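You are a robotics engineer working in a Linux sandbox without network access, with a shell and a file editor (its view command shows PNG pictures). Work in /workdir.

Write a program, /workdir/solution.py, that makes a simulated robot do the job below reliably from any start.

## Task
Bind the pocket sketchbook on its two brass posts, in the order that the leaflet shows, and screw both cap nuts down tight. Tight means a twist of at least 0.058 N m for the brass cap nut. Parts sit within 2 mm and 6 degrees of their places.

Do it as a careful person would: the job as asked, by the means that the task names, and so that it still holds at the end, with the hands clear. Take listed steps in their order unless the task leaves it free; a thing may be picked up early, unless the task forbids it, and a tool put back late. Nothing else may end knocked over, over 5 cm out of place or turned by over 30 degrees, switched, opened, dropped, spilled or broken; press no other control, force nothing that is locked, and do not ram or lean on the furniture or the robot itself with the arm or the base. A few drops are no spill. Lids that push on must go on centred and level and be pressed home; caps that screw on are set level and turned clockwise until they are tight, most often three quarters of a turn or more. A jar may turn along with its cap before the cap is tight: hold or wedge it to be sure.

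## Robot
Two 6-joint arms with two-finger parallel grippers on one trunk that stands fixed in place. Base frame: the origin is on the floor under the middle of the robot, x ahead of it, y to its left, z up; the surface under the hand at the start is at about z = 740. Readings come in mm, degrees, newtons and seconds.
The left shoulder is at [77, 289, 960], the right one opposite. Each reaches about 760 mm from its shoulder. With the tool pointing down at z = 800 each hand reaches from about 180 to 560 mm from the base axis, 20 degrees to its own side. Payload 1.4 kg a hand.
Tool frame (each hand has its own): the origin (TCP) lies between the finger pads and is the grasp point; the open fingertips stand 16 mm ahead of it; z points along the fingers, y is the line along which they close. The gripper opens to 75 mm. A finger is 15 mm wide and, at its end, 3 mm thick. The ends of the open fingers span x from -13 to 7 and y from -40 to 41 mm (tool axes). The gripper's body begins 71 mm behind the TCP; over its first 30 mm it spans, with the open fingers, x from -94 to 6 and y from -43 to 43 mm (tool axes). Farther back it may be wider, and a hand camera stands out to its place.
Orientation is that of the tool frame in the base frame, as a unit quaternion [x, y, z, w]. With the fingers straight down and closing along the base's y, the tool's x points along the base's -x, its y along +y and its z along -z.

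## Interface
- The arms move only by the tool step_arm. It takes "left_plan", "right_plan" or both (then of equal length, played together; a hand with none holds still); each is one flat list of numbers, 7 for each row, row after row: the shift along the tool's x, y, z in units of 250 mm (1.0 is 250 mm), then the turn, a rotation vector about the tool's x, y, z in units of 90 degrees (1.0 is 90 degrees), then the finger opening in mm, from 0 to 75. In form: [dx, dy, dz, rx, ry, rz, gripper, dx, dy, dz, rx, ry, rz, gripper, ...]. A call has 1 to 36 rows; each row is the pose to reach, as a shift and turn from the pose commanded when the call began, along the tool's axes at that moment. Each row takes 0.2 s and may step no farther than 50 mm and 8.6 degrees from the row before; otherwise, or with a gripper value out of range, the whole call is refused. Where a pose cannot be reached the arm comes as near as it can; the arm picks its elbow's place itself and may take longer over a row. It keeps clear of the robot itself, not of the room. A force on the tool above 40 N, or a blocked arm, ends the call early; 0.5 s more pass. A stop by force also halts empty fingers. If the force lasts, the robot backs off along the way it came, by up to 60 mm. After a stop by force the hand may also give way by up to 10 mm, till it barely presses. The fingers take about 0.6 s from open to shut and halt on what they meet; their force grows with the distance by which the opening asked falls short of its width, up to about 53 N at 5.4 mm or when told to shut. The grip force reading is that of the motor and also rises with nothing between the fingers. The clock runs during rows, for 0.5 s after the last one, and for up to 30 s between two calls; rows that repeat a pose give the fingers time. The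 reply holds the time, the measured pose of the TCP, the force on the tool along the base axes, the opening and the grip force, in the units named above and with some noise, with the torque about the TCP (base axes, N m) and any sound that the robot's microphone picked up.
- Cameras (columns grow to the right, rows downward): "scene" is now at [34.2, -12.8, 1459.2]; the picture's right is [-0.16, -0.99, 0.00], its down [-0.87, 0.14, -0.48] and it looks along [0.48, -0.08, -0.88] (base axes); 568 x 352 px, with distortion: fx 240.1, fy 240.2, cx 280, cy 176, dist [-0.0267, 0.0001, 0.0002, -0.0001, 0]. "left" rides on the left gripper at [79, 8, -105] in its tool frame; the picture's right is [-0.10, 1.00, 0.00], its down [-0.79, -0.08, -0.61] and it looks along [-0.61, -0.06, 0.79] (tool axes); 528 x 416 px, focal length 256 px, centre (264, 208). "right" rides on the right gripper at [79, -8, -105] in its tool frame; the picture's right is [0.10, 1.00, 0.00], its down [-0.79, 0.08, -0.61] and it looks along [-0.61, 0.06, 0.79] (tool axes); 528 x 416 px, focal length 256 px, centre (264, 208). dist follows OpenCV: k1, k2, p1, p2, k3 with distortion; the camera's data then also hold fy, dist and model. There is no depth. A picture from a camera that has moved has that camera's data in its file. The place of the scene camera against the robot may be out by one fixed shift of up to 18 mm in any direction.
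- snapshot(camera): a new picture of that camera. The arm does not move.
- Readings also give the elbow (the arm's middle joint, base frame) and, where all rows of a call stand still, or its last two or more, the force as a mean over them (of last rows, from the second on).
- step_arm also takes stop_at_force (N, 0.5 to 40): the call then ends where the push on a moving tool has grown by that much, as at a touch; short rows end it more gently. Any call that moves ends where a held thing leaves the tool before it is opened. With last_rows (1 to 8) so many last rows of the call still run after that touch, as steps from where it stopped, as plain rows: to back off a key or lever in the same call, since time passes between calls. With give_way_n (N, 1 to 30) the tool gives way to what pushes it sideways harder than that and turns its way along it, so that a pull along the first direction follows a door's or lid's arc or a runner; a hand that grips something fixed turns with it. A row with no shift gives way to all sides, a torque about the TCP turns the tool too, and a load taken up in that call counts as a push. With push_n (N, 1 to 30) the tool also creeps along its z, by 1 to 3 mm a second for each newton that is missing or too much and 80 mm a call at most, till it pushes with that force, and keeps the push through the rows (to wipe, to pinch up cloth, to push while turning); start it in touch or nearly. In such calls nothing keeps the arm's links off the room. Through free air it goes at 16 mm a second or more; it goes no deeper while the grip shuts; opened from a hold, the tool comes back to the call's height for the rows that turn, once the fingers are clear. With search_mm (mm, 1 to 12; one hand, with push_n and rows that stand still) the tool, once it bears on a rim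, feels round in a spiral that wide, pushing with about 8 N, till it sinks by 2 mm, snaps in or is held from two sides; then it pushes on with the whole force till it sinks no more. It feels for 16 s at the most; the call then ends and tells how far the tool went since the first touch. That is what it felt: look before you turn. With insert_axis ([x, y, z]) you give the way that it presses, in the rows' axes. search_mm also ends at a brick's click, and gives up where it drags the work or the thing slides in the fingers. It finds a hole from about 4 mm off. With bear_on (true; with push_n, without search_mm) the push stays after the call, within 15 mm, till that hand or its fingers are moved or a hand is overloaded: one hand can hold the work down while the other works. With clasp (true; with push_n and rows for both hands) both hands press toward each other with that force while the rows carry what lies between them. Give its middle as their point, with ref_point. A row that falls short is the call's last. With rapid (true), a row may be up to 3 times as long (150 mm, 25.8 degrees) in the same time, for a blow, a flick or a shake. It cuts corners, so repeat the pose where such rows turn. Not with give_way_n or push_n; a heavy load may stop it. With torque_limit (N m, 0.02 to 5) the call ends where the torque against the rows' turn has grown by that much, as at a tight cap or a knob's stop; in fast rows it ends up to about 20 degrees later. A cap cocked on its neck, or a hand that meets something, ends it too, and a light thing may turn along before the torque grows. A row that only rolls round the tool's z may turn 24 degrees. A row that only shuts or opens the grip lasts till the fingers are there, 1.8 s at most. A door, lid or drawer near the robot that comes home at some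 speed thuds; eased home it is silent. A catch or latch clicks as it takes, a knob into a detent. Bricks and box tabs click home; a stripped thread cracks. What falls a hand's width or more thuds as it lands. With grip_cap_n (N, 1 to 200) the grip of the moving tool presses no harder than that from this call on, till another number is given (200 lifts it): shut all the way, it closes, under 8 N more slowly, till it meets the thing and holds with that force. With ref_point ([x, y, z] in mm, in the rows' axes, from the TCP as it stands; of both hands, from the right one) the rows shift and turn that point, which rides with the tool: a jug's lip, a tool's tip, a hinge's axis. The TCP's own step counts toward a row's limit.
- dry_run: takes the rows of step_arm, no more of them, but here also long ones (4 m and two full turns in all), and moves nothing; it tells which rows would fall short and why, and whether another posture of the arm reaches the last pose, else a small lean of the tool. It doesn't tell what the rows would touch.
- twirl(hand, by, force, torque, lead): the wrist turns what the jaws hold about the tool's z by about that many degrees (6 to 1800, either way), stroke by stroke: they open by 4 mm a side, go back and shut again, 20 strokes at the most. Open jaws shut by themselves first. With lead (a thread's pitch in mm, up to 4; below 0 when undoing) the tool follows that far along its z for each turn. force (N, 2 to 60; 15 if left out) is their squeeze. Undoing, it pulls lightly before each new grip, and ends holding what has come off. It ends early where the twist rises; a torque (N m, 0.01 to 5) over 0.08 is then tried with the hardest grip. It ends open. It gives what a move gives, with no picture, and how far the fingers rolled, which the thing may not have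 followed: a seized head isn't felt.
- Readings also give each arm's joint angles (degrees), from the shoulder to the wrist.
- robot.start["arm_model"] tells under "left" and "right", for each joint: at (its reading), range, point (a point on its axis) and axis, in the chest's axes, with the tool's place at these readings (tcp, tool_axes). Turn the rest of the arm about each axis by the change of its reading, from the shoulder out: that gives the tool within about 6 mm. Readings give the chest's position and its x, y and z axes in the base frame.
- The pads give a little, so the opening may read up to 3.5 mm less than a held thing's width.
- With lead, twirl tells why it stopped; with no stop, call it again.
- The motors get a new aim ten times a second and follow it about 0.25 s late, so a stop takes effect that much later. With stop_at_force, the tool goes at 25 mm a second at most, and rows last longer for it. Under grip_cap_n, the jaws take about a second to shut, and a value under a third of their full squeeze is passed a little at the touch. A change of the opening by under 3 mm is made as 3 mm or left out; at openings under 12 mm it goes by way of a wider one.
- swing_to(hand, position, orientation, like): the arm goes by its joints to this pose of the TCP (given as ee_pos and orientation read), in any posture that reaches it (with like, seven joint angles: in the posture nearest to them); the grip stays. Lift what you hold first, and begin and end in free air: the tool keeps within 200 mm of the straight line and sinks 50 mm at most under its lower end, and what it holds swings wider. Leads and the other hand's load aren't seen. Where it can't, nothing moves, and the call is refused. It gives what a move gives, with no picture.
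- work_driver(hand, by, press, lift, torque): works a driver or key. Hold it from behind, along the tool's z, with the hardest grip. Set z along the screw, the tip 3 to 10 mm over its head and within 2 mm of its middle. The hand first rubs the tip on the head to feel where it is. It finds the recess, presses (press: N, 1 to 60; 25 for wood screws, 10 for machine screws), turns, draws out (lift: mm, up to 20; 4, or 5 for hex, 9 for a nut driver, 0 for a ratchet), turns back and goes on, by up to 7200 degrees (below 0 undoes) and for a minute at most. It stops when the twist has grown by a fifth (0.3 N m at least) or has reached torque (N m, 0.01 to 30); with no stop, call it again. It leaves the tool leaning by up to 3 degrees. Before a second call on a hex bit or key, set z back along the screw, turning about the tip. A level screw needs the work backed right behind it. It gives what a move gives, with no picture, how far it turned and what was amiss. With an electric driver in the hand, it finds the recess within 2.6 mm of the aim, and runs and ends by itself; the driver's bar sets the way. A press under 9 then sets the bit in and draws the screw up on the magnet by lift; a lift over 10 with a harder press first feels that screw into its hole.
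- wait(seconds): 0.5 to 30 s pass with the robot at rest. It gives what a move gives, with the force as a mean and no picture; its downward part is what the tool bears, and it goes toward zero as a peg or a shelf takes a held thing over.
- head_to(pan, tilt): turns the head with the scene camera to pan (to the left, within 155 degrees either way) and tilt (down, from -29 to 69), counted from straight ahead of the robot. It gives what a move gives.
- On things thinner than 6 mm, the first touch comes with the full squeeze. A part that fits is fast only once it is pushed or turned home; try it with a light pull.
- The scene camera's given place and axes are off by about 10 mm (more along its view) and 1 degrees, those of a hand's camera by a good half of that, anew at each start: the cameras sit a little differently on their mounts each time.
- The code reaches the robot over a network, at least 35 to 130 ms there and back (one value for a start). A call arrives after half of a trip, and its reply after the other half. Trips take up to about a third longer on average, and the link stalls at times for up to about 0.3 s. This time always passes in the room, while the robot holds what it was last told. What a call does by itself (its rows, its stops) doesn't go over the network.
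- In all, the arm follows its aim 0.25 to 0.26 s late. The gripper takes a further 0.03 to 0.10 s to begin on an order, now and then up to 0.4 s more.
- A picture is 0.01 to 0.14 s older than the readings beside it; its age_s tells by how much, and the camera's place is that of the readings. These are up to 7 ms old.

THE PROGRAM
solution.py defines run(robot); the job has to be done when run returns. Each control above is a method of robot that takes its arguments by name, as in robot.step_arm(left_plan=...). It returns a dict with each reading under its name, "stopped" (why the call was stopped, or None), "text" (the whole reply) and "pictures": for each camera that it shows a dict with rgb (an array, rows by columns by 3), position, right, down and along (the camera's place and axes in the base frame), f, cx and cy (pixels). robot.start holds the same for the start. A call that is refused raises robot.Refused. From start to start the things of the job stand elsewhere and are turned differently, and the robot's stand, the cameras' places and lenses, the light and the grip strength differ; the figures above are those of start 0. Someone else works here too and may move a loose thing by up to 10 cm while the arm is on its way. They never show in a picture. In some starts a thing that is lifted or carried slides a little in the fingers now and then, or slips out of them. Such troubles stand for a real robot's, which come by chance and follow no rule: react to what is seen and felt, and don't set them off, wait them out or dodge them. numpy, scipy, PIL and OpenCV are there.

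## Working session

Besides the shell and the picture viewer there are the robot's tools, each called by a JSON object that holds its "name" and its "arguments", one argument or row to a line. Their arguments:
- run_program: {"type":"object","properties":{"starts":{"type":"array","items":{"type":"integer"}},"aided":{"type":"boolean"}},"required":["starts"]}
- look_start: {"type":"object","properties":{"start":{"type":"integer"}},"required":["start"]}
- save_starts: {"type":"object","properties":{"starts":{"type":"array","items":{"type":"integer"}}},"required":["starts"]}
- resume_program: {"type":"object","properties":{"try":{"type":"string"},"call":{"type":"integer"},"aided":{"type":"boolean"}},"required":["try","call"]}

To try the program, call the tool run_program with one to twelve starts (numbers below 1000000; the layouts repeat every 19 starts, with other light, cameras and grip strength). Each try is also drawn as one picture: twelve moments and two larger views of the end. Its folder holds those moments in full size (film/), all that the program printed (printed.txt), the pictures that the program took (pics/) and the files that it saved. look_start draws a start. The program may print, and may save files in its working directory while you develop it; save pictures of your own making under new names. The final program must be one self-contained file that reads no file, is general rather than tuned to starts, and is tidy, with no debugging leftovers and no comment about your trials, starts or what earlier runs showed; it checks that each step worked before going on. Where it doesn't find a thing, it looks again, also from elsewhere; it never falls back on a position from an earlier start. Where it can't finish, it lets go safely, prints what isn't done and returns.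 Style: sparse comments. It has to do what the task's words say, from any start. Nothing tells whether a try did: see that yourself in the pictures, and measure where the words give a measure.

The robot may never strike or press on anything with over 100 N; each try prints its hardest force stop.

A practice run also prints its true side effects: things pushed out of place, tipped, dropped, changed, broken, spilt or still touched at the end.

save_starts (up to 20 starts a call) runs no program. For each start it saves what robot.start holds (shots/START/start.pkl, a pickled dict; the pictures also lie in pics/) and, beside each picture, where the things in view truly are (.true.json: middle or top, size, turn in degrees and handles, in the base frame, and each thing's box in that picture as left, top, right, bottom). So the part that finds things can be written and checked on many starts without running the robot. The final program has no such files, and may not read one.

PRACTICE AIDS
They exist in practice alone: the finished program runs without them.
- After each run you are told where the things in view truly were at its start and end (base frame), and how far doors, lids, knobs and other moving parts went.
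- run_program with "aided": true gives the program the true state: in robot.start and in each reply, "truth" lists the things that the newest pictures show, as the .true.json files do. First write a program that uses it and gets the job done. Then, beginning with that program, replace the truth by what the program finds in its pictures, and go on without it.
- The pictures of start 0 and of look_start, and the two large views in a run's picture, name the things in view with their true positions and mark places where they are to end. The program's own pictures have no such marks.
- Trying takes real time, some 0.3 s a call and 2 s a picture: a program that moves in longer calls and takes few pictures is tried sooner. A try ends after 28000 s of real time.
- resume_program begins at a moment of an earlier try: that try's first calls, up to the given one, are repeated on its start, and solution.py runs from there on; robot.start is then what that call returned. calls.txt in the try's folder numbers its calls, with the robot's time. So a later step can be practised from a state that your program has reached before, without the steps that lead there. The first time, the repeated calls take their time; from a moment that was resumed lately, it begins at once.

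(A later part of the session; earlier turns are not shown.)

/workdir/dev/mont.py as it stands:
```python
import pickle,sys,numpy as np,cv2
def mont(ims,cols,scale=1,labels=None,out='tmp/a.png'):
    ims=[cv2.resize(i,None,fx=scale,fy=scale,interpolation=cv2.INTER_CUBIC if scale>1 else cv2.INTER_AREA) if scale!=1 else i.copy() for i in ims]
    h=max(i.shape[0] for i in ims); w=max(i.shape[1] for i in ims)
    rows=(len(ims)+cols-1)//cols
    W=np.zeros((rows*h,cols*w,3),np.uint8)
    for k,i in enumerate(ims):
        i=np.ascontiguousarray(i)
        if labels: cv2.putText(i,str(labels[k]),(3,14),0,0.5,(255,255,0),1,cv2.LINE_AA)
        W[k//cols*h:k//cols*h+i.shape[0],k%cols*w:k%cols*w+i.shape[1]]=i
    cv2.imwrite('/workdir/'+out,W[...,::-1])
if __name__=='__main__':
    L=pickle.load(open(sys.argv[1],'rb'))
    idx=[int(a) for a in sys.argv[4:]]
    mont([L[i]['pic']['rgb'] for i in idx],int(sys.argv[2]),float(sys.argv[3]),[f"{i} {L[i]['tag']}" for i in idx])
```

```bash
cd /workdir; cat dev/p6_nuts.py; cat dev/build.py; cat dev/lg.sh; cat dev/ed.py
```

```text
from p5_binder import *  # dev
# ---------------------------------------------------------------- the nuts

NUT_FORCE, TIGHT_FORCE, HOLD_FORCE = 20., 60., 25.
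NUT_DEPTH, OVER_COVER, STROKE, STROKE_OPENING = 11., 20., 70, 26.
# Twists (N m) of a nut that bears firmly on the cover and of one at its stop; 0.058 is asked for.
FIRM, STOPPED = .14, .3
PATIENCE = 12
LEANS = (-34, -26, -16, -8, 0, 8, 16, 24, 32)
HOLD = hand_pose(138, 0, tip_drop(30) - sum(plate.thick for plate in (BACK,) + ORDER), 180, 30)
# Fingertips, then the other low points of the hand.
TIPS = np.array([(x, y, z) for x, z in ((5.6, 16), (-6.8, 14.1), (-14, 6)) for y in (-20, -12, 12, 20)])
BULK = np.array([(x, y, z) for x, z in ((-50, -36), (-94, -71), (-96, -150), (96, -92), (7, -45)) for y in (-45, 0, 45)])


def nut_grip(X, yaw, lean=0):
    return hand_pose(*X, yaw, lean) @ shift(z=-NUT_DEPTH)


def nut_height(pitch):
    """How high the middle of a nut with this pitch is over the ground."""
    across, along = abs(np.sin(np.radians(pitch))), abs(np.cos(np.radians(pitch)))
    return max(NUT_R * across + NUT_WALL * along, NUT_END * across + NUT_HALF * along)


def post_grip(book, side, heading):
    """Tool pose round the nut on a post, with the fingertips just over the cover."""
    return levelled(book) @ hand_pose(0, side * POST_Y, OVER_COVER, heading)


def intrusion(relief, M, points):
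    P = apply(M, points)
    return np.maximum(under(relief, P) - P[:, 2], 0)


class Binder(Stacker):
    def sight(self, arm, X, radius):
        """The loose nut that shows best near a place, or None."""
        view = arm.look()
        view.hidden = self.hide_nuts(view, inv(view.pose) @ self.table.book(), view.hidden)
        spots = [view.on_level(view.project(P), X[2]) for _, P in brass_spots(view)[:6] if norm((P - X)[:2]) < radius]
        best = min((Sighting(view, P) for P in [X] + spots), key=lambda s: s.misfit.min() + norm(s.X - X) / 150)
        NOTE(view, 'nut', M=inv(view.pose) @ frame(rot(np.degrees(np.cross(UP, AXES[best.misfit.argmin()])) * 1.2), best.X), rows=NUT_SHAPE[36:72:3])  # dev
        LOG('sight', best.misfit.min(), best.misfit[0], best.X, norm(best.X - X), len(spots))  # dev
        return best if best.misfit.min() < 3 and best.misfit[0] < 5 else None

    def inspect(self, X):
        """Look at a loose nut from three sides: its middle and the way to its closed end, or None."""
        sightings = []
        for roll in (-60, 0, 60, 0, -60):
            arm = min(self.arms, key=lambda arm: norm(X - arm.base))
            arm.grip = 75.
            self.travel(arm, arm.reachable(nut_grip(X, arm.azimuth(X) + roll) @ shift(z=-50)), 8)
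            seen = self.sight(arm, X, 130)
            if seen:
                sightings = [s for s in sightings if norm(np.cross(seen.X - s.X, s.ray)) < 12] + [seen]
                X = seen.X
            elif not roll and not sightings:
                return None
            if len(sightings) >= 3:
                break
        if len(sightings) < 2:
            return None
        across = [np.eye(3) - np.outer(s.ray, s.ray) for s in sightings]
        X = np.linalg.solve(sum(across) + .02 * np.eye(3), sum(A @ s.X for A, s in zip(across, sightings)) + .02 * X)
        misfit = np.mean([s.misfit for s in sightings], 0)
        axis = AXES[np.argmin(misfit + .4 * ((AXES[:, 2] > .05) & (AXES[:, 2] < 1)))]
        closed = sum(s.closed_end(axis) for s in sightings)
        LOG('triangulated', X)  # dev
        X[2] = np.clip(self.table.floor(X) + nut_height(np.degrees(np.arccos(axis[2]))), X[2] - 4, X[2] + 1)
        X[:2] = np.mean([s.view.on_level(s.view.project(s.X), X[2]) for s in sightings], 0)[:2]
        LOG('inspect', X, axis, misfit.min(), misfit[0], closed, self.table.floor(X))  # dev
        return (X, axis if closed >= 0 else -axis) if misfit.min() < 2.8 else None

    def nut_grips(self, X, axis):
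        """The workable grips on a loose nut: (cost, arm, yaw, lean, the nut's pitch toward the camera)."""
        relief = self.table.relief(X)[0]
        soft, wide = cv2.GaussianBlur(relief, (0, 0), 1.5), grown(relief, 8)
        out = []
        for yaw in range(-180, 180, 10):
            ahead, aside, up = rot((0, 0, -yaw)) @ axis
            for lean in LEANS if abs(aside) < .28 else ():
                G = nut_grip(X, yaw, lean)
                crowding = under(soft, apply(G, TIPS)).mean() - TABLE + intrusion(wide + 4, G, BULK).max()
                for arm in self.arms:
                    room = arm.access(G)
                    if room > 2:
                        cost = crowding + 4 * abs(aside) + 3 * ramp(room, 14, 2) + abs(arm.joints(G)[5]) / 100 + self.whim()
                        out.append((cost, arm, yaw, lean, np.degrees(np.arctan2(-ahead, up))))
        return sorted(out, key=lambda g: g[0])

    def nut_places(self, arm, X, lean):
        """The best flat, free and handy place to let go of a nut with this lean: (cost, point, yaw)."""
        relief, known = self.table.relief(X)
        high, low, wide = grown(relief, 28), -grown(-relief, 28), grown(relief, 8)
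        points = np.array([(x, y, 0) for x in range(300, 540, 15) for y in range(-450, 451, 15)], float)
        points[:, 2] = under(high, points)
        points = points[(points[:, 2] <= BOARD) & (points[:, 2] == under(low, points)) & (under(-grown(-known.astype(np.float32), 30), points) > 0)]
        costs = abs(norm((points - arm.base)[:, :2]) - 340) / 40 + norm((points - X)[:, :2]) / 150
        for k in np.argsort(costs)[:150]:
            for roll in (0, -30, 30, -60, 60):
                P, yaw = points[k] + 9.5 * UP, arm.azimuth(points[k]) + roll
                G = nut_grip(P, yaw, lean)
                if arm.access(G) > 6 and not intrusion(wide + 4, G, BULK).any():
                    return costs[k], points[k], yaw
        return np.inf, None, None

    def take_nut(self, arm, X, yaw, lean):
        arm.grip = 36.
        self.travel(arm, arm.reachable(nut_grip(X, yaw, lean) @ shift(z=-32)))
        for back in (15, 0, 0, 0):
            seen = self.sight(arm, X, 30 if back else 12)
            if not seen:
                return False
            X = seen.view.on_level(seen.view.project(seen.X), X[2])
            x, y, z = apply(inv(arm.pose()), X)
            LOG('  in tool', x, y, z, arm.read('wrist_force'))  # dev
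            if abs(x) < 2.5 and abs(y) < 3.5 and z < NUT_DEPTH + (9 if arm.presses() else 2):
                break
            arm.stroke(nut_grip(X, yaw, lean) @ shift(z=-back), .6)
        if not arm.presses():
            arm.plunge(nut_grip(X, yaw, lean), 3)
        x, _, z = apply(inv(arm.pose()), X)
        LOG('  touch', x, z, arm.read('wrist_force'))  # dev
        arm.load, arm.held = NUT, inv(arm.eye) @ shift(x, 0, np.clip(z, 9.5, 15)) @ DOWN
        arm.fingers(0., NUT_FORCE)
        LOG('width', arm.read('opening'))  # dev
        if not arm.holds():
            raise Trouble('the fingers missed the nut')
        arm.go(arm.reachable(shift(z=25) @ arm.pose()), 8, 8)
        if not lean:
            self.check_load(arm, arm.look(), 1)
        return True

    def put_nut(self, arm, P, yaw, lean, pitch):
        """Let the nut down on the ground at P; it stands up by itself if it is nearer upright than lying."""
        goal = hand_pose(*P + nut_height(pitch) * UP, yaw, lean) @ shift(*-(arm.eye @ arm.held)[:3, 3])
        self.travel(arm, arm.reachable(shift(z=22) @ goal))
        if not arm.holds():
            raise Trouble('the nut has slipped out')
        arm.stroke(shift(z=6) @ goal, .6)
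        arm.plunge(shift(z=6) @ goal, 8)
        LOG('put', twist(inv(goal) @ arm.pose()), arm.read('wrist_force'))  # dev
        arm.fingers(26.)
        self.let_go(arm, 40.)
        self.table.nuts.insert(0, P + NUT_HALF * UP)

    @staticmethod
    def stroke_room(arm, book, side, heading):
        return min(arm.access(post_grip(book, side, heading - k * STROKE)) for k in (0, .5, 1))

    def best_post(self, arm):
        """The bare post and the heading, counted from the book's, with the most room and the best view, or None."""
        options = []
        for side in self.table.bare():
            for heading in range(-170, 180, 10):
                room = self.stroke_room(arm, self.table.book(), side, heading)
                if room > 4:
                    options.append((min(room, 14) - abs(abs(heading) - 100) / 12 + side * arm.sign, side, heading))
        return max(options)[1:] if options else None

    def cap_next(self):
        """One step toward setting a nut on a bare post."""
        table = self.table
        if not table.nuts:
            self.survey()
            if not table.nuts:
                raise Trouble('no loose nut was found')
        X = table.nuts.pop(0)
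        found = self.inspect(X)
        if not found:
            return table.no_nuts.append(X)
        X, axis = found
        table.nuts = [X] + [P for P in table.nuts if norm((P - X)[:2]) > 45]
        grips = self.nut_grips(X, axis)
        if not grips:
            raise Trouble('the nut cannot be reached')
        direct = [g for g in grips if g[3] == 0 and g[0] < grips[0][0] + 4]
        if axis[2] > .97 and direct:
            _, arm, yaw, _, _ = direct[0]
            post = self.best_post(arm)
            if not post and not self.relocate(BACK, self.book_badness, 1):
                raise Trouble('the posts cannot be reached')
            if post and self.take_nut(arm, X, yaw, 0):
                del table.nuts[0]
                self.set_on(arm, *post)
            return
        places = {(arm, lean): self.nut_places(arm, X, lean) for arm in {g[1] for g in grips} for lean in LEANS}

        def badness(grip, lean):
            pitch = abs(wrap(grip[4] - grip[3] + lean))
            return grip[0] + places[grip[1], lean][0] + pitch / 8 + 8 * ramp(pitch, 35, 50) + (abs(grip[3]) + abs(lean)) / 40

        grip, after = min(((grip, lean) for grip in grips for lean in LEANS), key=lambda option: badness(*option))
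        _, arm, yaw, lean, pitch = grip
        _, P, heading = places[arm, after]
        LOG('right', arm.side, yaw, lean, pitch, 'to', P, heading, after, badness(grip, after))  # dev
        if P is None:
            raise Trouble('there is no place to stand the nut up')
        if self.take_nut(arm, X, yaw, lean):
            del table.nuts[0]
            self.put_nut(arm, P, heading, after, pitch - lean + after)

    def approach(self, arm, side, heading):
        """Measure the book from above at both ends of a stroke."""
        for h in (heading - STROKE, heading):
            self.travel(arm, arm.reachable(shift(z=60) @ post_grip(self.table.book(), side, h)))
            book = self.find_book(arm, *self.look_at_book(arm), 30, 1.5)
        return book

    def set_on(self, arm, side, heading):
        """Set the held nut on a post and start it on the thread."""
        self.approach(arm, side, heading)
        self.lower(arm, flat(0, side * POST_Y, 0, heading), 0, (0, 1.2, -1.2, 2.4, -2.4, 0))
        self.table.turns[side] = 0
        self.twist_nut(arm, side, (arm.eye @ arm.held)[:3, 3], NUT_FORCE, 1)
        self.let_go(arm, STROKE_OPENING)
        arm.fingers(75.)
        self.see(arm, BACK, 24)

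    def twist_nut(self, arm, side, place, force, parts):
        """Grip the nut at this place in the tool and turn it clockwise by a stroke; gives the twists felt on the way."""
        pivot = apply(arm.pose(), place)
        start, twists = shift(*-pivot - 1.5 * UP) @ arm.pose() @ shift(y=place[1]), []
        for angles in np.linspace((0, 1), (parts - 1, parts), parts) * STROKE / parts:
            angles = np.linspace(*angles, int(STROKE / parts / 8) + 2)
            arm.follow([shift(*pivot) @ turn(z=-a) @ start for a in angles], 0., grip_cap_n=force)
            if abs(arm.read('opening') - NUT.width) > 3:
                del self.table.turns[side]
                raise Trouble('the nut is not on its post')
            self.table.turns[side] += STROKE / parts
            readings = [arm.read('torque')[2]]
            while len(readings) < 3 and np.mean(readings) > STOPPED:
                readings.append(arm.link.call('wait', seconds=.5)[f'{arm.side}_torque'][2])
            twists.append(np.mean(readings))
            LOG('  twist', np.array(readings), (arm.joints(arm.aim) - arm.joints(arm.reading()))[5], arm.read('finger_force'), arm.read('wrist_force'), twist(inv(shift(*pivot) @ turn(z=-angles[-1]) @ start) @ arm.pose())[:3])  # dev
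            if twists[-1] > STOPPED:
                break
        return twists

    def turn_back(self, arm, side, heading):
        """Open the fingers a little and turn them back round the nut."""
        book = self.table.book()
        now = wrap(yaw_of(arm.pose()) + 180 - yaw_of(book))
        headings = np.linspace(now, heading, int(abs(heading - now) / 8) + 2)
        arm.follow([post_grip(book, side, h) for h in headings], STROKE_OPENING)

    def straddle(self, arm, side, heading):
        """Get the nut on a post between the open fingers; gives its place in the tool."""
        for _ in range(5):
            book = self.find_book(arm, *self.look_at_book(arm), 10)
            place = apply(inv(arm.pose()), apply(book, (0, side * POST_Y, OVER_COVER - NUT_DEPTH)))
            LOG('  post in tool', place, book[:2, 3], yaw_of(book))  # dev
            if (abs(place - NUT_DEPTH * UP) < (2.5, 2.5, 2)).all():
                return place
            arm.move(post_grip(book, side, heading), 5)
        raise Trouble('the fingers do not get round the nut')

    def screw_down(self, arm, side, heading):
        """Turn a nut, stroke by stroke, till it stops or has long been bearing firmly on the cover."""
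        table, firm = self.table, []
        arm.grip = STROKE_OPENING
        arm.move(shift(z=22) @ post_grip(self.approach(arm, side, heading), side, heading), 8)
        for _ in range(9 * 360 // STROKE):
            nearly_down = table.nut(side)[2] < NUT_HALF + .1
            place = self.straddle(arm, side, heading)
            twists = self.twist_nut(arm, side, place, *((TIGHT_FORCE, 4) if nearly_down else (NUT_FORCE, 1)))
            LOG('turns', side, table.turns[side], table.book()[:3, 3], yaw_of(table.book()), TRUTH(self))  # dev
            self.turn_back(arm, side, heading)
            if QUICK and _ == 1: table.tight.add(side); self.rise(arm); table.nut = lambda s: Table.nut(SimpleNamespace(tight=(), turns=table.turns), s); return  # dev
            if twists[-1] > STOPPED or nearly_down and np.mean(twists) > FIRM:
                firm.append(max(twists))
            if twists[-1] > STOPPED or len(firm) == 6:
                break
        else:
            raise Trouble('the nut does not get tight')
        arm.go(shift(z=25) @ arm.pose(), 8)
        if self.nut_gap(arm, side) > 2.5:
            raise Trouble('the nut has jammed above the cover')
        print(f'A nut is down on the cover and tight at {max(firm):.2f} N m.')
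        table.tight.add(side)
        self.rise(arm)

    def nut_gap(self, arm, side):
        view, hidden = self.look_at_book(arm)
        seated = inv(view.pose) @ self.find_book(arm, view, hidden, 10) @ shift(0, side * POST_Y, NUT_HALF)
        fits = [view.fit(seated @ shift(z=z), nut_outline, 3, (.3, .3, 3, .3, .3, .1), plain=3) for z in (0, 2, 4)]
        M, found = max(fits, key=lambda f: share(f[1]))
        NOTE(view, 'nut', M=M, rows=nut_outline(M), found=found)  # dev
        LOG('nut gap', share(found), (inv(seated) @ M)[:3, 3])  # dev
        return (inv(seated) @ M)[2, 3]

    def roles(self, W):
        """For the book at this pose: (badness, the arm that turns, its heading). The other clamps the far end."""
        book = levelled(W, self.table.height())
        arm, heading = (self.arms[1], -80) if yaw_of(book) > 0 else (self.arms[0], 150)
        if abs(abs(yaw_of(book)) - 95) > 40:
            return 99, arm, heading
        room = min(self.other(arm).access(book @ HOLD), *(self.stroke_room(arm, book, s, heading) for s in (1, -1)))
        return max(20 - room, 0) + norm((book - self.table.book())[:2, 3]) / 100, arm, heading

    def clamp(self, holder):
        """Square the layers and hold the book by its far end."""
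        book, holder.grip = self.table.book(), 75.
        for back, radius in ((90, 30), (50, 8)):
            self.travel(holder, holder.reachable(book @ HOLD @ shift(z=-back)))
            book = self.find_book(holder, *self.look_at_book(holder), radius, 1.5)
        holder.go(book @ HOLD @ shift(z=-12), 15, 3)
        holder.move(book @ HOLD, 4)
        width = holder.fingers(0., HOLD_FORCE)
        LOG('clamp', width, twist(inv(book @ HOLD) @ holder.pose()), holder.read('wrist_force'))  # dev
        if abs(width - COVER.width + .5) > 2.5:
            raise Trouble('the layers could not be squared')
        holder.holding_down = True

    def tighten(self):
        """One step toward two tight nuts."""
        table = self.table
        badness, arm, heading = self.roles(table.places[BACK])
        if badness > 14:
            if not self.relocate(BACK, lambda W: self.roles(W)[0], 1):
                raise Trouble('there is no place to hold the book')
            return
        holder = self.other(arm)
        self.park(arm)
        self.clamp(holder)
        for side in {1, -1} - table.tight:
            self.screw_down(arm, side, heading)
        self.park(arm)
        holder.holding_down = False
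        self.let_go(holder)

    def next_step(self):
        if self.table.loose():
            self.stack_next()
        elif self.table.bare():
            self.cap_next()
        else:
            self.tighten()

    def lay_aside(self, arm):
        """Lay the load down in a free place or, failing that, straight below."""
        try:
            self.rise(arm)
            if arm.load is NUT:
                _, P, yaw = self.nut_places(arm, arm.pose()[:3, 3], 0)
                self.put_nut(arm, P, yaw, 0, 0)
            else:
                G, here = inv(arm.eye @ arm.held), arm.pose() @ arm.eye @ arm.held
                places = sorted(self.free_places(arm.load), key=lambda W: norm(twist(inv(here) @ W)))
                self.set_down(arm, next((W for W in places if arm.access(W @ G) > 5), self.table.places[arm.load]))
        except Trouble:
            if arm.holds():
                arm.move(shift(z=TABLE + 16 - arm.pose()[2, 3]) @ arm.pose(), 5, stop_at_force=6)

    def clear_hands(self):
        """Lay down what is held, let go, and take both arms out of the way."""
        for arm in sorted(self.arms, key=lambda arm: arm.holding_down):
            if arm.holds():
                self.lay_aside(arm)
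            arm.load, arm.holding_down = None, False
            if arm.grip == 0:
                self.let_go(arm, min(arm.read('opening') + 14, 75.))
            self.park(arm)

    def progress(self):
        return len(self.table.stack) + len(self.table.turns) + len(self.table.tight)

    def missing(self):
        table = self.table
        return [f'the {plate.name} is not on the posts' for plate in table.loose()] + (
            [f'{2 - len(table.tight)} of the 2 nuts not tight'] if len(table.tight) < 2 else [])

    def work(self):
        """Go on step by step, with a new look at everything after each trouble, till done or stuck."""
        lost, best = True, 0
        if RESTORE(self, (BACK, NUT) + ORDER): lost = False  # dev
        while self.missing() and self.idle_steps < PATIENCE:
            try:
                if lost:
                    self.clear_hands()
                    self.survey()
                    lost = False
                CKPT(self)  # dev
                if QUICK == 'stack' and not self.table.loose() or self.link.now['time'] > (1300 if QUICK else 4000): break  # dev
                self.next_step()
            except (Trouble, self.link.robot.Refused) as trouble:
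                print(f'Taking a new look, as {trouble}.')
                LOG('TROUBLE', trouble); TRACE()  # dev
                lost = True
            except Exception: SAVE(); raise  # dev
            self.idle_steps = 0 if self.progress() > best else self.idle_steps + 1
            best = max(best, self.progress())


def run(robot):
    PATCH(robot)  # dev
    binder = Binder(robot)
    binder.work()
    SAVE()  # dev
    try:
        binder.clear_hands()
    except (Trouble, robot.Refused) as trouble:
        print(f'The hands could not be cleared: {trouble}.')
    print('Not done: ' + '; '.join(binder.missing()) + '.' if binder.missing() else 'The sketchbook is bound.')
import sys,re,glob
final='final' in sys.argv
extra=[a for a in sys.argv[1:] if a.endswith('.py')]
out=[]
for f in sorted(glob.glob('/workdir/dev/p[0-9]_*.py'))+extra:
    L=[l for l in open(f).read().split('\n') if not re.match(r'from p\d_\w+ import',l) and not (final and l.rstrip().endswith('# dev'))]
    out.append('\n'.join(L).strip('\n'))
s='\n\n\n'.join(out)+'\n'
if not final: s=open('/workdir/dev/devhooks.py').read()+s.replace("        reply = getattr(self.robot, name)(**args)\n","        self.n = getattr(self,'n',0)+1\n        reply = getattr(self.robot, name)(**args)\n")
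for a in sys.argv[1:]:
    if '@' in a:
        import pickle,base64
        r,c=a.split('@'); s=s.replace('_STATE=None','_STATE=%r'%base64.b64encode(pickle.load(open(f'/workdir/runs/{r}/ckpt.pkl','rb'))[int(c)]))
if 'quick' in sys.argv: s=s.replace('_b.QUICK=False','_b.QUICK=True')
if 'stack' in sys.argv: s=s.replace('_b.QUICK=False','_b.QUICK="stack"')
compile(s,'solution.py','exec')
open('/workdir/solution.py','w').write(s); print(len(s.split('\n')),'lines')
#!/bin/bash
# lg.sh run from to : log lines of pictures from..to
awk -v a=$2 -v b=$3 '{n=substr($1,2)+0} n>=a && n<=b' /workdir/runs/$1/log.txt | grep -vE "${4:-  level}" | sed 's/  */ /g' | cut -c1-170
class Ed:
    def __init__(s,f): s.f='/workdir/dev/'+f; s.s=open(s.f).read()
    def sub(s,a,b):
        assert s.s.count(a)==1,(s.f,a,s.s.count(a)); s.s=s.s.replace(a,b); return s
    def between(s,a,b,new):
        assert s.s.count(a)==1,(s.f,a,s.s.count(a))
        i=s.s.index(a); j=s.s.index(b,i) if b else len(s.s); s.s=s.s[:i]+new+s.s[j:]; return s
    def save(s): open(s.f,'w').write(s.s)
```

```bash
cd /workdir; dev/lg.sh 035_start19 112 150 | cut -c1-150 | head -150; cat runs/035_start19/printed.txt | head; cat dev/rec.py; cat dev/devhooks.py
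```

```text
p112 c340 held nut 0.89 19 [ 2.04 0.13 10.27] free [2.83 0.1 9.18]
p112 c340 track 0.92 119 [-0.1 -0.56 -0.25 -0.03] E [ 1.35 -0.37 0.39 0.3 -0.27 -0.25] [0.2, 0.1, 3.3]
p113 c342 held nut 1.0 18 [ 2.12 0.11 10.27] free [2.64 0.1 9.54]
p113 c342 book 0.94 0.97 0.77 1 [-0.04 0.93 1.55 1.16 -0.19 0.17]
p114 c344 held nut 0.95 19 [ 2.25 -0.03 10.27] free [2.96 0.05 9.16]
p114 c344 book 0.95 0.96 0.92 1 [ 0.07 -0.29 -0.15 -0.39 -0.01 0.2 ]
p114 c344 pull [ 0.83 -2.22] [-0.2 0.7 3.3] [-0.5, 1.3, -1.3]
p114 c344 twist [0.04] -0.56 15.4 [-1.7, 2.5, 1.1] [ 0.43 -0.01 -1.55]
p115 c350 book 0.84 0.97 0.54 5 [ 0.72 0.44 -0.78 -0.81 -0.31 0.33]
p115 c350 CKPT 350 t 660.2 02:17:37
p116 c354 sight 1.47 1.49 [ 375.32 -225.2 751.88] 5.78 4
p117 c358 sight 1.71 2.39 [ 374.53 -226.05 751.44] 1.24 3
p118 c362 sight 1.77 2.51 [ 373.83 -224.82 751.89] 1.49 3
p118 c362 end -0.91 0.95
p118 c362 end -0.92 1.0
p118 c362 end -0.91 1.04
p118 c362 triangulated [ 374.33 -225.41 752.5 ]
p118 c362 inspect [ 374.46 -225.38 752. ] [0. 0. 1.] 2.13 2.13 0.55 746.0
p119 c366 sight 1.44 1.44 [ 374.4 -226.21 751.83] 0.84 1
p119 c366 in tool 0.99 0.03 42.47 [0.8, 0.3, 0.6]
p120 c368 sight 1.51 1.56 [ 374.12 -226.29 751.89] 0.24 1
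p120 c368 in tool 1.39 1.84 25.25 [0.2, 0.0, 1.1]
p121 c370 sight 1.23 1.23 [ 374.07 -225.49 752.03] 0.8 1
p121 c370 in tool 0.08 2.27 9.64 [1.5, -0.5, 0.0]
p121 c370 touch 0.82 9.13 [-0.9, 0.0, 1.9]
p121 c370 width 14.8
p122 c374 held nut 1.0 19 [-1.13 0.16 12.85] free [-1.98 0.24 14.15]
p123 c377 held nut 1.0 19 [-1.17 0.06 12.85] free [-2.31 0.01 14.65]
p123 c377 book 0.77 0.98 0.26 5 [ 0.21 -4.54 0.33 -0.95 0.45 -1.55]
p124 c379 held nut 1.0 19 [-0.9 -0.05 12.85] free [-0.48 -0.08 12.15]
p124 c379 book 0.83 0.99 0.46 5 [ 0.48 -0.91 0.85 0.07 0.22 -0.14]
p125 c381 held nut 1.0 19 [-0.88 0.02 12.85] free [-0.31 0.07 11.98]
p125 c381 book 0.78 0.99 0.31 5 [ 0.71 -1.43 -0.44 0.05 0.01 -0.33]
p126 c383 held nut 1.0 20 [-0.79 0.14 12.85] free [-0.51 0.1 12.41]
p126 c383 book 0.84 0.98 0.5 1 [ 0.12 0.15 0.38 0.02 -0.01 0.01]
p127 c385 held nut 0.89 19 [-0.68 -0.01 12.85] free [ 3.3 -0.11 5.53]
p127 c385 track 0.99 106 [ 0.07 -0.52 0.1 -0.04] E [-0.09 -0.45 4.85 0.15 0.08 0.17] [-2.0, 1.6, 1.2]
p128 c387 held nut 0.89 19 [-0.72 -0.07 12.85] free [ 3.08 -0.15 5.84]
p128 c387 track 0.99 106 [ 0.1 0.13 -0. 0.04] E [-0.18 -0.52 5.14 -0.03 -0.02 -0.01] [-0.7, -0.2, 1.0]
p129 c389 held nut 0.95 19 [-1.01 -0.04 12.85] free [1.91 0.05 7.54]
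p129 c389 track 1.0 100 [ 0.32 0.19 -0.06 0.04] E [ 0.19 -0.43 -2.57 -0.13 -0.05 -0.09] [0.8, 1.7, 2.7]
p130 c391 held nut 0.89 19 [-0.97 -0.11 12.85] free [ 2.37 -0.1 6.71]
p130 c391 book 0.81 0.97 0.44 5 [-1.83 -0.43 0.81 -0.34 0.09 0.07]
p131 c393 held nut 0.84 19 [-0.87 -0.14 12.84] free [ 2.45 -0.09 6.87]
p131 c393 book 0.7 0.97 0.07 5 [-1.57 1.76 -2.32 1.87 -0.02 -0.01]
p131 c393 pull [-0.06 -3.92] [ 0.8 -0.1 4.89] [0.0, -0.5, -0.7]
p132 c396 held nut 0.95 19 [-0.75 0. 12.84] free [-0.36 0.04 12.22]
p132 c396 book 0.83 1.0 0.44 1 [-0.26 -0.57 0.82 -0.15 0.18 0.02]
p133 c398 held nut 0.89 19 [-0.73 -0.07 12.84] free [ 2.74 -0.17 6.41]
p133 c398 track 0.99 108 [ 0.02 0.27 -0.01 -0.02] E [ 0.14 0.27 3.76 0.03 -0.09 0.07] [0.2, 0.5, 0.3]
p134 c400 held nut 0.89 19 [-0.95 0. 12.84] free [ 2.02 -0.04 7.26]
p134 c400 track 0.98 100 [ 0.28 -0.55 -0.22 0.22] E [ 0.62 0.47 -4.87 -0.01 -0.16 -0.24] [-1.5, -0.4, 1.6]
p135 c402 held nut 0.95 19 [-1.07 -0.07 12.84] free [ 2.1 -0.04 7.09]
p135 c402 book 0.78 0.91 0.45 5 [ 5.76 0.88 -1.99 1.2 -0.11 -0.82]
p136 c404 held nut 0.89 19 [-1.07 -0.04 12.84] free [0.63 0.27 9.79]
p136 c404 book 0.75 0.91 0.36 5 [ 4.32 -0.44 0.8 0.54 0.6 -0.77]
p136 c404 pull [0.43 0.09] [-0.9 -1.1 2.52] [-0.9, -1.1, -2.1]
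p136 c404 twist [0.03] -0.54 15.8 [3.1, 2.7, -0.2] [-1.23 -0.6 -2.03]
p137 c410 book 0.81 0.95 0.49 5 [-2.02 0.12 0.5 -0.87 0.21 -0.72]
p137 c410 CKPT 410 t 767.9 02:19:43
p137 c410 relocate back 0.12 left 70.0 [ 0. -6. 0.] to [351.98 -7.05 744. ] -100.0
p138 c413 book 0.83 1.0 0.44 5 [-1.69 3.46 0.58 -1.61 0.66 1.47]
p139 c415 book 0.8 1.0 0.33 5 [ 1.05 -0.67 -0.66 -1.06 0.23 0.24]
p139 c415 down [ 1.82 -0.16 -2.82 -0.25 0.32 -0.02] [-2.2, 1.0, 2.8]
p139 c415 width 54.9 30.8
p140 c429 book 0.83 0.99 0.46 5 [-1.88 -1.65 0.92 -0.75 0.23 0.54]
p140 c429 CKPT 429 t 834.8 02:21:21
p141 c433 book 0.87 0.97 0.64 5 [ 1.97 6.39 -2.01 -0.24 0.31 -0.73]
p142 c435 book 0.86 0.99 0.57 1 [-0.73 -0.07 -1.23 -0.89 0.41 0.15]
p142 c435 clamp 55.1 [-1.07 -2.98 -1.14 0.73 0.07 0.17] [-0.5, -0.8, 3.1]
p143 c441 book 0.77 0.89 0.49 5 [-4.57 -5.05 -0.33 1.26 0.78 2.22]
p144 c443 book 0.87 0.99 0.58 5 [-0.17 1.3 -0.17 0.55 1.14 0.08]
p145 c445 book 0.85 0.96 0.61 1 [ 1.46 -0.4 -0.07 -0.07 0.27 -0.27]
p145 c445 post in tool [ 0.93 1.07 37.19] [352.13 -5.03] -97.99
p146 c447 book 0.84 0.97 0.53 1 [ 0.35 0.29 0.1 -0.28 0.06 -0.11]
p146 c447 post in tool [-1.14 -0.49 11.5 ] [352.44 -5.42] -98.1
p146 c447 TROUBLE the nut is not on its post
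p146 c447 twist_nut < screw_down < tighten < next_step < work
Taking a new look, as the nut is not on its post.
A nut is down on the cover and tight at 0.37 N m.
A nut is down on the cover and tight at 0.34 N m.
The sketchbook is bound.
import sys; sys.path.insert(0,'/workdir/dev')
import devhooks,pickle,glob,importlib,os
for _f in sorted(glob.glob('/workdir/dev/p[0-9]_*.py')): globals().update({k:v for k,v in vars(importlib.import_module(os.path.basename(_f)[:-3])).items() if not k.startswith('__')})
from mont import mont
def load(run):
    d=f'/workdir/runs/{run}'
    return pickle.load(open(d+'/rec.pkl','rb'))
def mkview(r):
    g=r['given']; rgb=cv2.imdecode(r['jpg'],1)
    v=View(dict(rgb=rgb,f=r['f'],cx=r['centre'][0]+.5,cy=r['centre'][1]+.5,right=g[:3,0],down=g[:3,1],along=g[:3,2],position=g[:3,3]),r['pose'])
    v.hidden=np.unpackbits(r['hidden']).reshape(rgb.shape[:2]).copy(); v.tool=r['tool']; v.eye=r['eye']; v.notes=r['notes']
    return v
def draw(v,items=(),box=None,z=1,gamma=1,mask=False):
    x0,y0,x1,y1=box or (0,0,528,416)
    im=((v.rgb/255)**gamma*255).astype(np.uint8)
    if mask: im[cv2.morphologyEx(v.hidden,cv2.MORPH_GRADIENT,np.ones((2,2),np.uint8))>0]=(0,0,255)
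    im=cv2.resize(im[y0:y1,x0:x1],None,fx=z,fy=z,interpolation=cv2.INTER_CUBIC)
    for it in items:
        M,model=it[:2]; found=it[2] if len(it)>2 else None
        rows=model(M) if callable(model) else model
        uv=v.pixels(apply(M,rows[:,:3]))
        for i,u in enumerate(uv):
            c=(255,0,255) if found is None else (0,255,0) if found[i]==1 else (255,0,0) if found[i]==0 else None
            if c: cv2.circle(im,tuple((((u-[x0,y0]+.5)*z-.5)*4).round().astype(int).tolist()),3 if z>2 else 2,c,-1,cv2.LINE_AA,2)
    return im
if __name__=='__main__':
    R=load(sys.argv[1]); cols=int(sys.argv[2]); z=float(sys.argv[3]); a=sys.argv[4:]
    box=None
    if ',' in a[0]: box=[int(k) for k in a[0].split(',')]; a=a[1:]
    idx=[j for k in a for j in (range(int(k.split('-')[0]),int(k.split('-')[1])+1) if '-' in k else [int(k)])]
    ims=[]
    for i in idx:
        v=mkview(R[i]); ims.append(draw(v,[(k['M'],k['rows'],k.get('found')) for t,k in v.notes if 'rows' in k],box,z,.8))
    mont(ims,cols,1,idx)
import pickle as _pk, builtins as _b
import numpy as _np
_np.set_printoptions(suppress=True,linewidth=220,precision=2)
_REC=[]; _P=['']; _F=[None]
def LOG(*a):
    if _F[0] is None: _F[0]=open('log.txt','w') if _STATE is not False and '__file__' in globals() and 'solution' in __file__ else __import__('sys').stdout
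    print(_P[0],*[round(float(x),2) if isinstance(x,(float,_np.floating)) else x for x in a],flush=True,file=_F[0])
def REC(arm,view):
    import cv2
    _REC.append(dict(side=arm.side,jpg=cv2.imencode('.png',view.rgb.astype('uint8'))[1],f=view.f,centre=view.centre,given=view.given,pose=view.pose,tool=view.tool,eye=arm.eye,hidden=_np.packbits(view.hidden),opening=arm.read('opening'),notes=[]))
    view.n=len(_REC)-1
    _P[0]='p%d c%d'%(view.n,getattr(arm.link,'n',0))
def NOTE(view,tag,**k):
    if hasattr(view,'n') and view.n<len(_REC): _REC[view.n]['notes'].append((tag,k))
_CK={}; _STATE=None; _b.QUICK=False
def _enc(job):
    t=job.table; nm=lambda p:p and getattr(p,'name',p)
    T={k:v for k,v in vars(t).items() if k not in('seen','spots','nut')}
    T['stack']=[p.name for p in t.stack]; T['places']={p.name:W for p,W in t.places.items()}
    A=[{k:(nm(v) if k=='load' else v) for k,v in vars(a).items() if k!='link'} for a in job.arms]
    J={k:v for k,v in vars(job).items() if k not in('link','table','arms')}
    return _pk.dumps((T,A,J,job.link.n))
def CKPT(job):
    _CK[job.link.n]=_enc(job); LOG('CKPT',job.link.n,'t',job.link.now['time'],__import__('time').strftime('%H:%M:%S'))
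def RESTORE(job,plates):
    if not _STATE: return False
    import base64
    T,A,J,n=_pk.loads(base64.b64decode(_STATE)); P={p.name:p for p in plates}
    T['stack']=[P[k] for k in T['stack']]; T['places']={P[k]:W for k,W in T['places'].items()}
    T['nuts']=[N[:3,3] if N.ndim==2 else N for N in T['nuts']]
    vars(job.table).update(T); vars(job).update(J); job.link.n=n
    for a,d in zip(job.arms,A):
        d['load']=P.get(d['load'],d['load']); vars(a).update(d)
    return True
def SAVE():
    _pk.dump(_REC,open('rec.pkl','wb')); _pk.dump(_CK,open('ckpt.pkl','wb'))
_b.CKPT,_b.RESTORE=CKPT,RESTORE
_b.LOG,_b.REC,_b.NOTE,_b.SAVE=LOG,REC,NOTE,SAVE
def PATCH(robot):
    P=robot.start.setdefault('pictures',{})
    for s in('left','right'):
        P.setdefault(s,dict(rgb=_np.zeros((8,8,3),'uint8'),f=1,cx=0,cy=0,right=[1,0,0],down=[0,1,0],along=[0,0,1],position=[0,0,0]))
_b.PATCH=PATCH

def TRUTH(job):
    return [(t['centre'],t['yaw'],t['tilt']) for t in job.link.now.get('truth',[]) if 'nut' in t['name'] and t['centre'][2]>770]
def TRACE():
    import traceback
    LOG(' < '.join(f'{f.name}' for f in traceback.extract_tb(__import__('sys').exc_info()[2])[::-1]))
_b.TRUTH,_b.TRACE=TRUTH,TRACE
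```

```bash
cd /workdir; python3 dev/rec.py 035_start19 4 2 170,150,400,340 114 115 123 126 127 129 130 131 134 135 136 137; dev/lg.sh 035_start19 96 113 | cut -c1-150
```

```text
p96 c304 sight 0.77 0.77 [337.72 90.9 746.36] 1.16 1
p96 c304 in tool -1.47 0.18 42.3 [1.2, 0.3, 0.7]
p97 c306 sight 0.83 0.83 [337.52 90.78 745.91] 0.28 1
p97 c306 in tool 0.49 0.61 26.93 [0.0, -0.2, 0.7]
p98 c308 sight 0.84 0.84 [337.5 90.71 746. ] 0.13 1
p98 c308 in tool 0.43 0.85 11.68 [0.2, 0.4, 1.3]
p98 c308 touch 0.62 11.48 [0.2, 0.3, 3.4]
p98 c308 width 14.8
p99 c312 held nut 1.0 19 [ 2.06 0.04 10.29] free [2.29 0.07 9.97]
p100 c315 held nut 1.0 19 [ 2.12 -0.04 10.29] free [ 1.52 -0.11 11.16]
p100 c315 book 0.96 1.0 0.73 1 [-1.16 -1.12 0.25 -1.24 1.04 0.08]
p101 c317 held nut 0.9 20 [ 2.04 -0.01 10.3 ] free [ 1.67 0.01 10.79]
p101 c317 book 0.88 0.95 0.46 1 [ 0.74 0.97 0.02 -0.07 0.16 0.39]
p102 c319 held nut 1.0 19 [ 2.02 0.01 10.3 ] free [ 1.71 0.01 10.74]
p102 c319 book 0.91 0.97 0.54 1 [-0.06 -0.25 0.38 -0.08 0.26 -0.11]
p103 c321 held nut 0.95 19 [ 2.15 -0. 10.29] free [2.87 0.05 9.24]
p103 c321 book 0.9 0.98 0.4 1 [-0.79 -0.36 0.57 -0.21 0.29 -0.3 ]
p104 c323 held nut 1.0 19 [ 2.15 -0.11 10.29] free [ 2.69 -0.07 9.51]
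p104 c323 track 0.98 123 [-0.85 -0.21 -0.2 0.04] E [-0.09 -0.89 3.49 -0.16 -0.07 -0.18] [-2.0, 1.0, -0.2]
p105 c325 held nut 0.95 20 [ 2.19 -0.08 10.29] free [3.11 0.03 8.98]
p105 c325 track 0.97 122 [1.28 0.3 0.47 0.05] E [ 0.21 -0.82 3.64 -0.24 -0.06 -0.13] [2.9, -1.9, -0.5]
p106 c327 held nut 0.94 18 [ 2.17 -0.16 10.29] free [3.24 0.06 8.66]
p106 c327 track 0.97 119 [ 0.2 0.03 -0.28 0.06] E [ 1.46 -0.09 0.48 0.06 -0.43 -0.34] [1.9, -2.9, 2.2]
p107 c329 held nut 0.8 20 [ 2.18 -0.11 10.29] free [3.19 0.09 8.71]
p107 c329 book 0.79 0.81 0.69 5 [-1.09 -2.79 -2.65 -1.64 -0.55 -0.58]
p108 c331 held nut 0.85 20 [ 2.2 -0.03 10.28] free [2.98 0.07 9.11]
p108 c331 book 0.79 0.85 0.4 5 [-0.88 3.16 4.33 0.5 1.56 -2.93]
p108 c331 pull [-1.24 -7.53] [ 0.2 -0.8 5.05] [-1.6, 2.8, 0.1]
p109 c334 held nut 0.95 19 [ 2.2 0. 10.28] free [2.97 0.08 9.13]
p109 c334 book 0.95 0.99 0.71 2 [-0.77 -0.51 0.62 -0.1 0.25 -1.49]
p110 c336 held nut 0.86 21 [ 2.26 -0.04 10.28] free [3.1 0.07 8.99]
p110 c336 track 0.94 120 [-0.02 0.54 -0.36 0. ] E [ 0.41 -0.33 3.99 -0.17 0.03 -0.12] [-5.5, 5.7, 0.4]
p111 c338 held nut 0.95 19 [ 2.08 0.12 10.28] free [2.98 0.16 9.02]
p111 c338 track 0.97 128 [-0.68 -0.38 0.04 -0.14] E [ 0.55 0.65 4.25 -0.05 -0.06 -0.1 ] [-3.6, 5.3, 0.3]
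p112 c340 held nut 0.89 19 [ 2.04 0.13 10.27] free [2.83 0.1 9.18]
p112 c340 track 0.92 119 [-0.1 -0.56 -0.25 -0.03] E [ 1.35 -0.37 0.39 0.3 -0.27 -0.25] [0.2, 0.1, 3.3]
p113 c342 held nut 1.0 18 [ 2.12 0.11 10.27] free [2.64 0.1 9.54]
p113 c342 book 0.94 0.97 0.77 1 [-0.04 0.93 1.55 1.16 -0.19 0.17]
```

View /workdir/tmp/a.png

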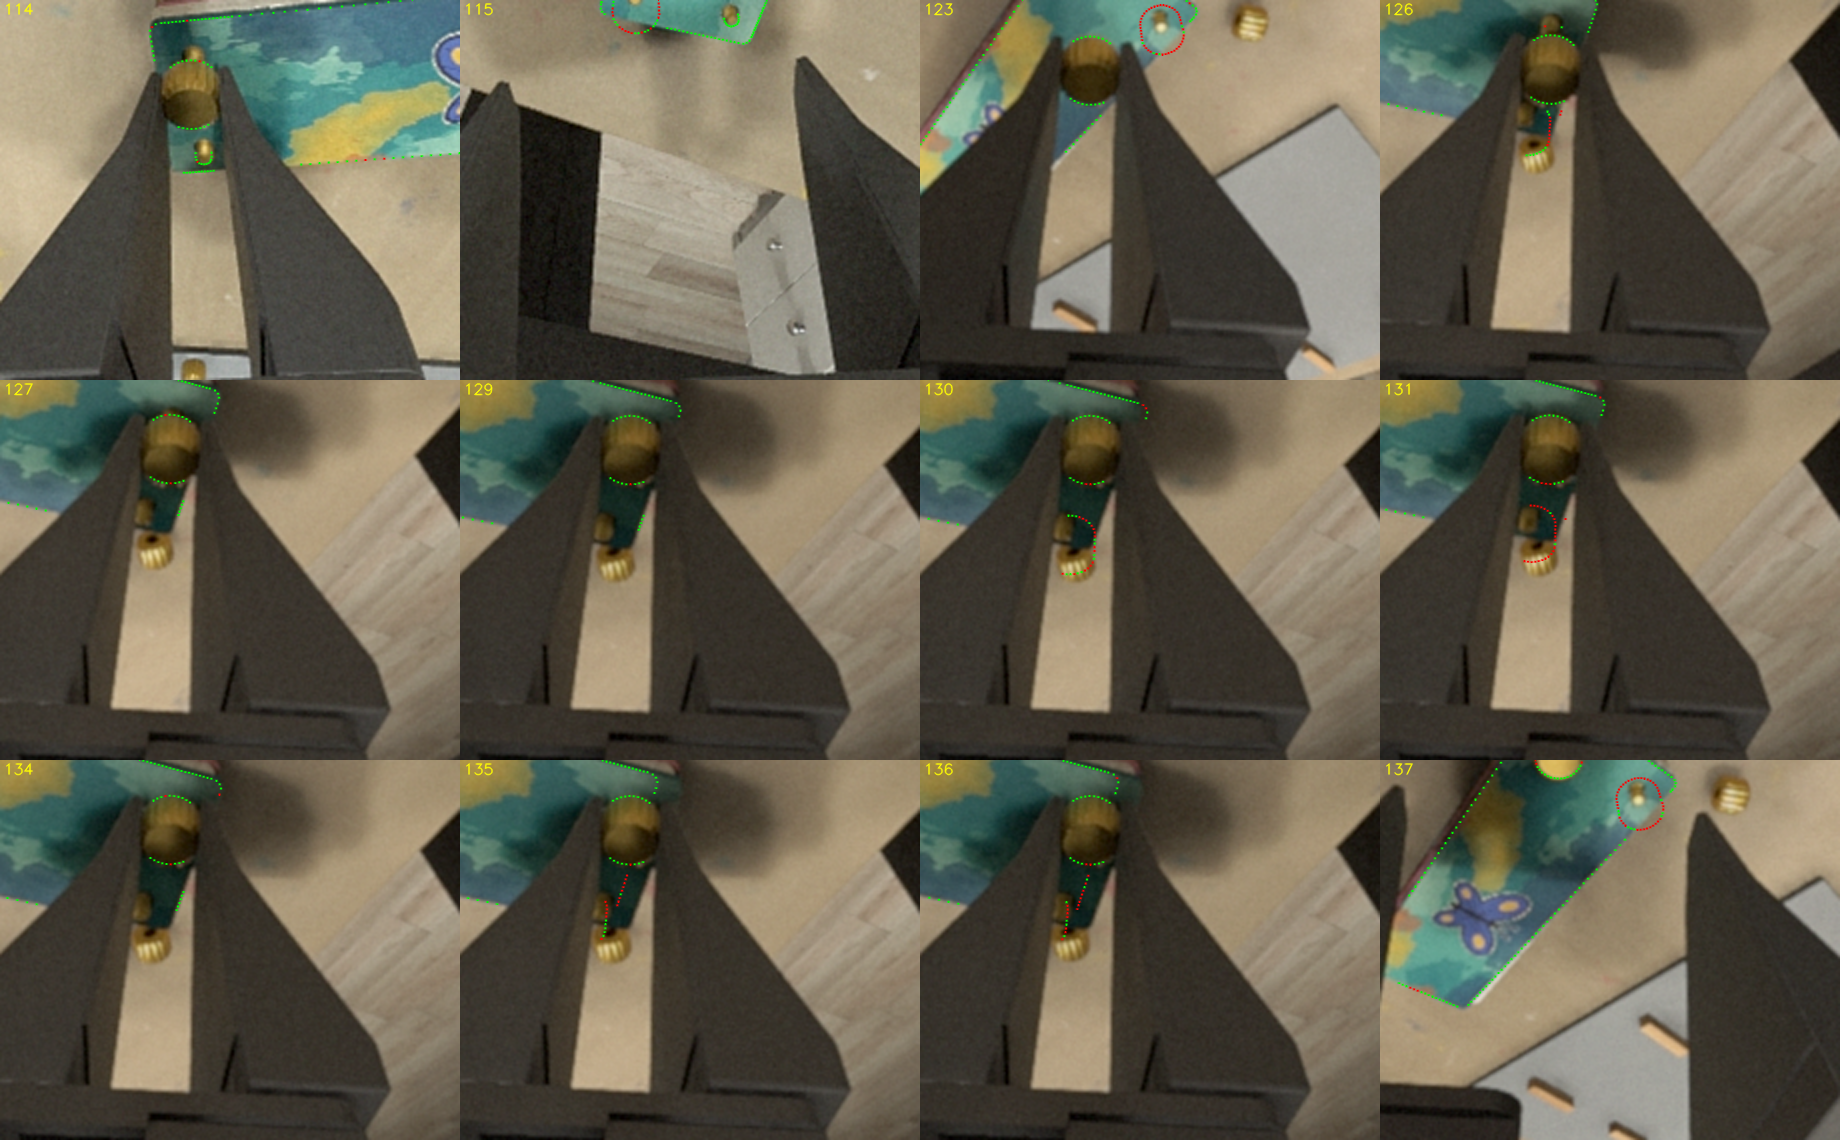

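```bash
cd /workdir; for r in runs/034_* runs/035_*; do echo "$(basename $r): $(grep -B8 ' pull ' $r/log.txt | grep -E ' pull | track ' | sed 's/  */ /g; s/\[ /[/g' | awk '/track/{e=$0; sub(/.*E \[/,"",e); split(e,a," "); E=a[1]","a[2]","a[3]} /pull/{s=$0; sub(/.*pull /,"",s); sub(/\] \[[^]]*\]$/,"]",s); printf "%s E=%s %s | ",$1,E,s}')"; done
```

```text
034_start0: p104 E=-0.68,-0.36,-2.26 [-0.4 2.45] [-0.6 0.6 1.61] | p121 E=0.1,-0.04,-1.68 [-0.25 0.18] [-0.1 -0.5 1.58] | 
034_start1: p99 E=0.58,-0.26,-1.84 [0.02 0.06] [-0.5 0. 0.82] | p119 E=0.57,0.63,-2.82 [0.06 0.05] [-0.5 -0.9 1.71] | 
034_start10: p127 E=0.52,-0.04,-3.22 [-0.01 0.02] [-2.1 0.3 2.02] | 
034_start12: p115 E=0.48,-0.56,-2.93 [0.03 -0.04] [0.1 0.6 1.54] | p132 E=-0.97,0.29,0.05 [0.43 0.08] [0.2 0. 0.22] | 
034_start13: 
034_start3: p91 E=-0.96,0.09,-1.7 [0.03 -0.08] [-0.2 -0.8 1.61] | p107 E=-0.64,0.22,-1.65 [-0.51 2.23] [-0.4 -0.4 2.16] | 
034_start4: p98 E=0.44,0.6,-2.75 [0.45 0.17] [-0.1 -0.2 1.67] | p116 E=-0.88,1.1,-0.37 [-0.82 -0.43] [-0.1 -0.8 2.26] | 
034_start5: p187 E=0.06,-0.06,-1.9 [0.13 0. ] [-1.9 0. 2.42] | p204 E=-0.31,-0.,-2.04 [-0.06 0.15] [0.3 0.9 1.1] | 
034_start6: p133 E=-0.73,0.35,-1.79 [-0.12 2.38] [-0.5 0.3 1.69] | p158 E=0.25,-0.01,-2.06 [-0.05 -0.02] [-1. -0.7 1.48] | 
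034_start7: p96 E=0.76,0.48,-2.76 [0.18 -0.2 ] [-1.2 -0.6 3.07] | p117 E=0.14,-0.39,-3.15 [-0.08 -0.04] [-0.7 -1.2 1.59] | 
034_start8: p126 E=-1.39,-0.32,-0.65 [-0.01 -0.04] [0. 0. 1.45] | p148 E=-1.46,0.14,-1.27 [0.05 -0.04] [-0.5 -0.4 1.87] | 
034_start9: p116 E=1.53,-0.41,-3.79 [0.35 -0.23] [-0.3 0.7 1.95] | p134 E=0.67,0.07,4.4 [-0.9 0.52] [0. -0.6 1.56] | 
035_start10: p121 E=1.21,0.09,-4.01 [-0.42 -0.08] [0.1 0.5 0.9] | p142 E=0.13,0.11,-1.96 [-0.01 -0.07] [-0.3 -0.3 2.45] | 
035_start11: p100 E=-0.38,-0.18,-1.77 [-0.03 -0.24] [1.4 0.3 2.45] | p120 E=0.08,-0.26,-1.96 [0.2 -0.04] [0.1 -0.2 3.17] | 
035_start13: p108 E=0.4,-0.26,-2.9 [0.28 -0.3 ] [-0.6 -0.8 3.14] | 
035_start14: p104 E=-0.88,-0.13,-1.39 [0.16 -0.07] [-0.6 0.2 1.87] | p122 E=0.17,0.01,-2.72 [-0.09 0. ] [0.1 -0.1 1.61] | 
035_start15: p101 E=-0.32,-0.11,-1.98 [0.08 -3.34] [0.2 -0.6 2.45] | p119 E=-0.48,-0.17,-0.87 [0.25 -0.09] [-0.3 -0.2 1.82] | 
035_start16: p114 E=0.21,0.1,-2.88 [-0.44 -2.26] [0.4 -0.7 2.87] | p135 E=1.19,0.66,-2.96 [0.14 -0.1 ] [-0.8 -0.1 3.51] | 
035_start17: p100 E=0.36,-0.04,-3.26 [-0.28 -0.19] [-1.4 0.5 4.52] | p117 E=0.63,-0.06,-2.21 [0.07 -0.04] [-0.7 -0.3 2.15] | 
035_start18: p107 E=0.14,0.18,-2.36 [-0.24 -0.03] [-0.4 0. 1.6] | p124 E=0.89,0.52,-2.54 [0.11 -0.05] [-1.3 -1.3 2.55] | 
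035_start19: p108 E=1.46,-0.09,0.48 [-1.24 -7.53] [0.2 -0.8 5.05] | p114 E=1.35,-0.37,0.39 [0.83 -2.22] [-0.2 0.7 3.3] | p131 E=0.19,-0.43,-2.57 [-0.06 -3.92] [0.8 -0.1 4.89] | p136 E=0.62,0.47,-4.87 [0.43 0.09] [-0.9 -1.1 2.52] | p179 E=-0.23,-0.66,-1.18 [0.06 0.03] [-0.8 0.6 2.24] | 
035_start2: p91 E=-0.49,-0.13,-1.31 [1.48 -0.19] [-0.3 0.3 1.91] | p108 E=0.85,1.06,-2.38 [0.28 -0.08] [0.1 -0.5 2.3] | 
035_start5: p101 E=-0.62,-0.1,-1.73 [0.02 -0.1 ] [0. -0.5 2.5] | p119 E=-0.31,0.16,-2.15 [0.63 0.33] [0. -0.1 2.32] | 
035_start8: p112 E=0.55,0.14,-1.96 [1.11 -2.44] [-0.2 0.1 2.28] | p131 E=-1.42,-0.,-0.87 [-0.03 -0.09] [0. -0.2 1.39] | 
```

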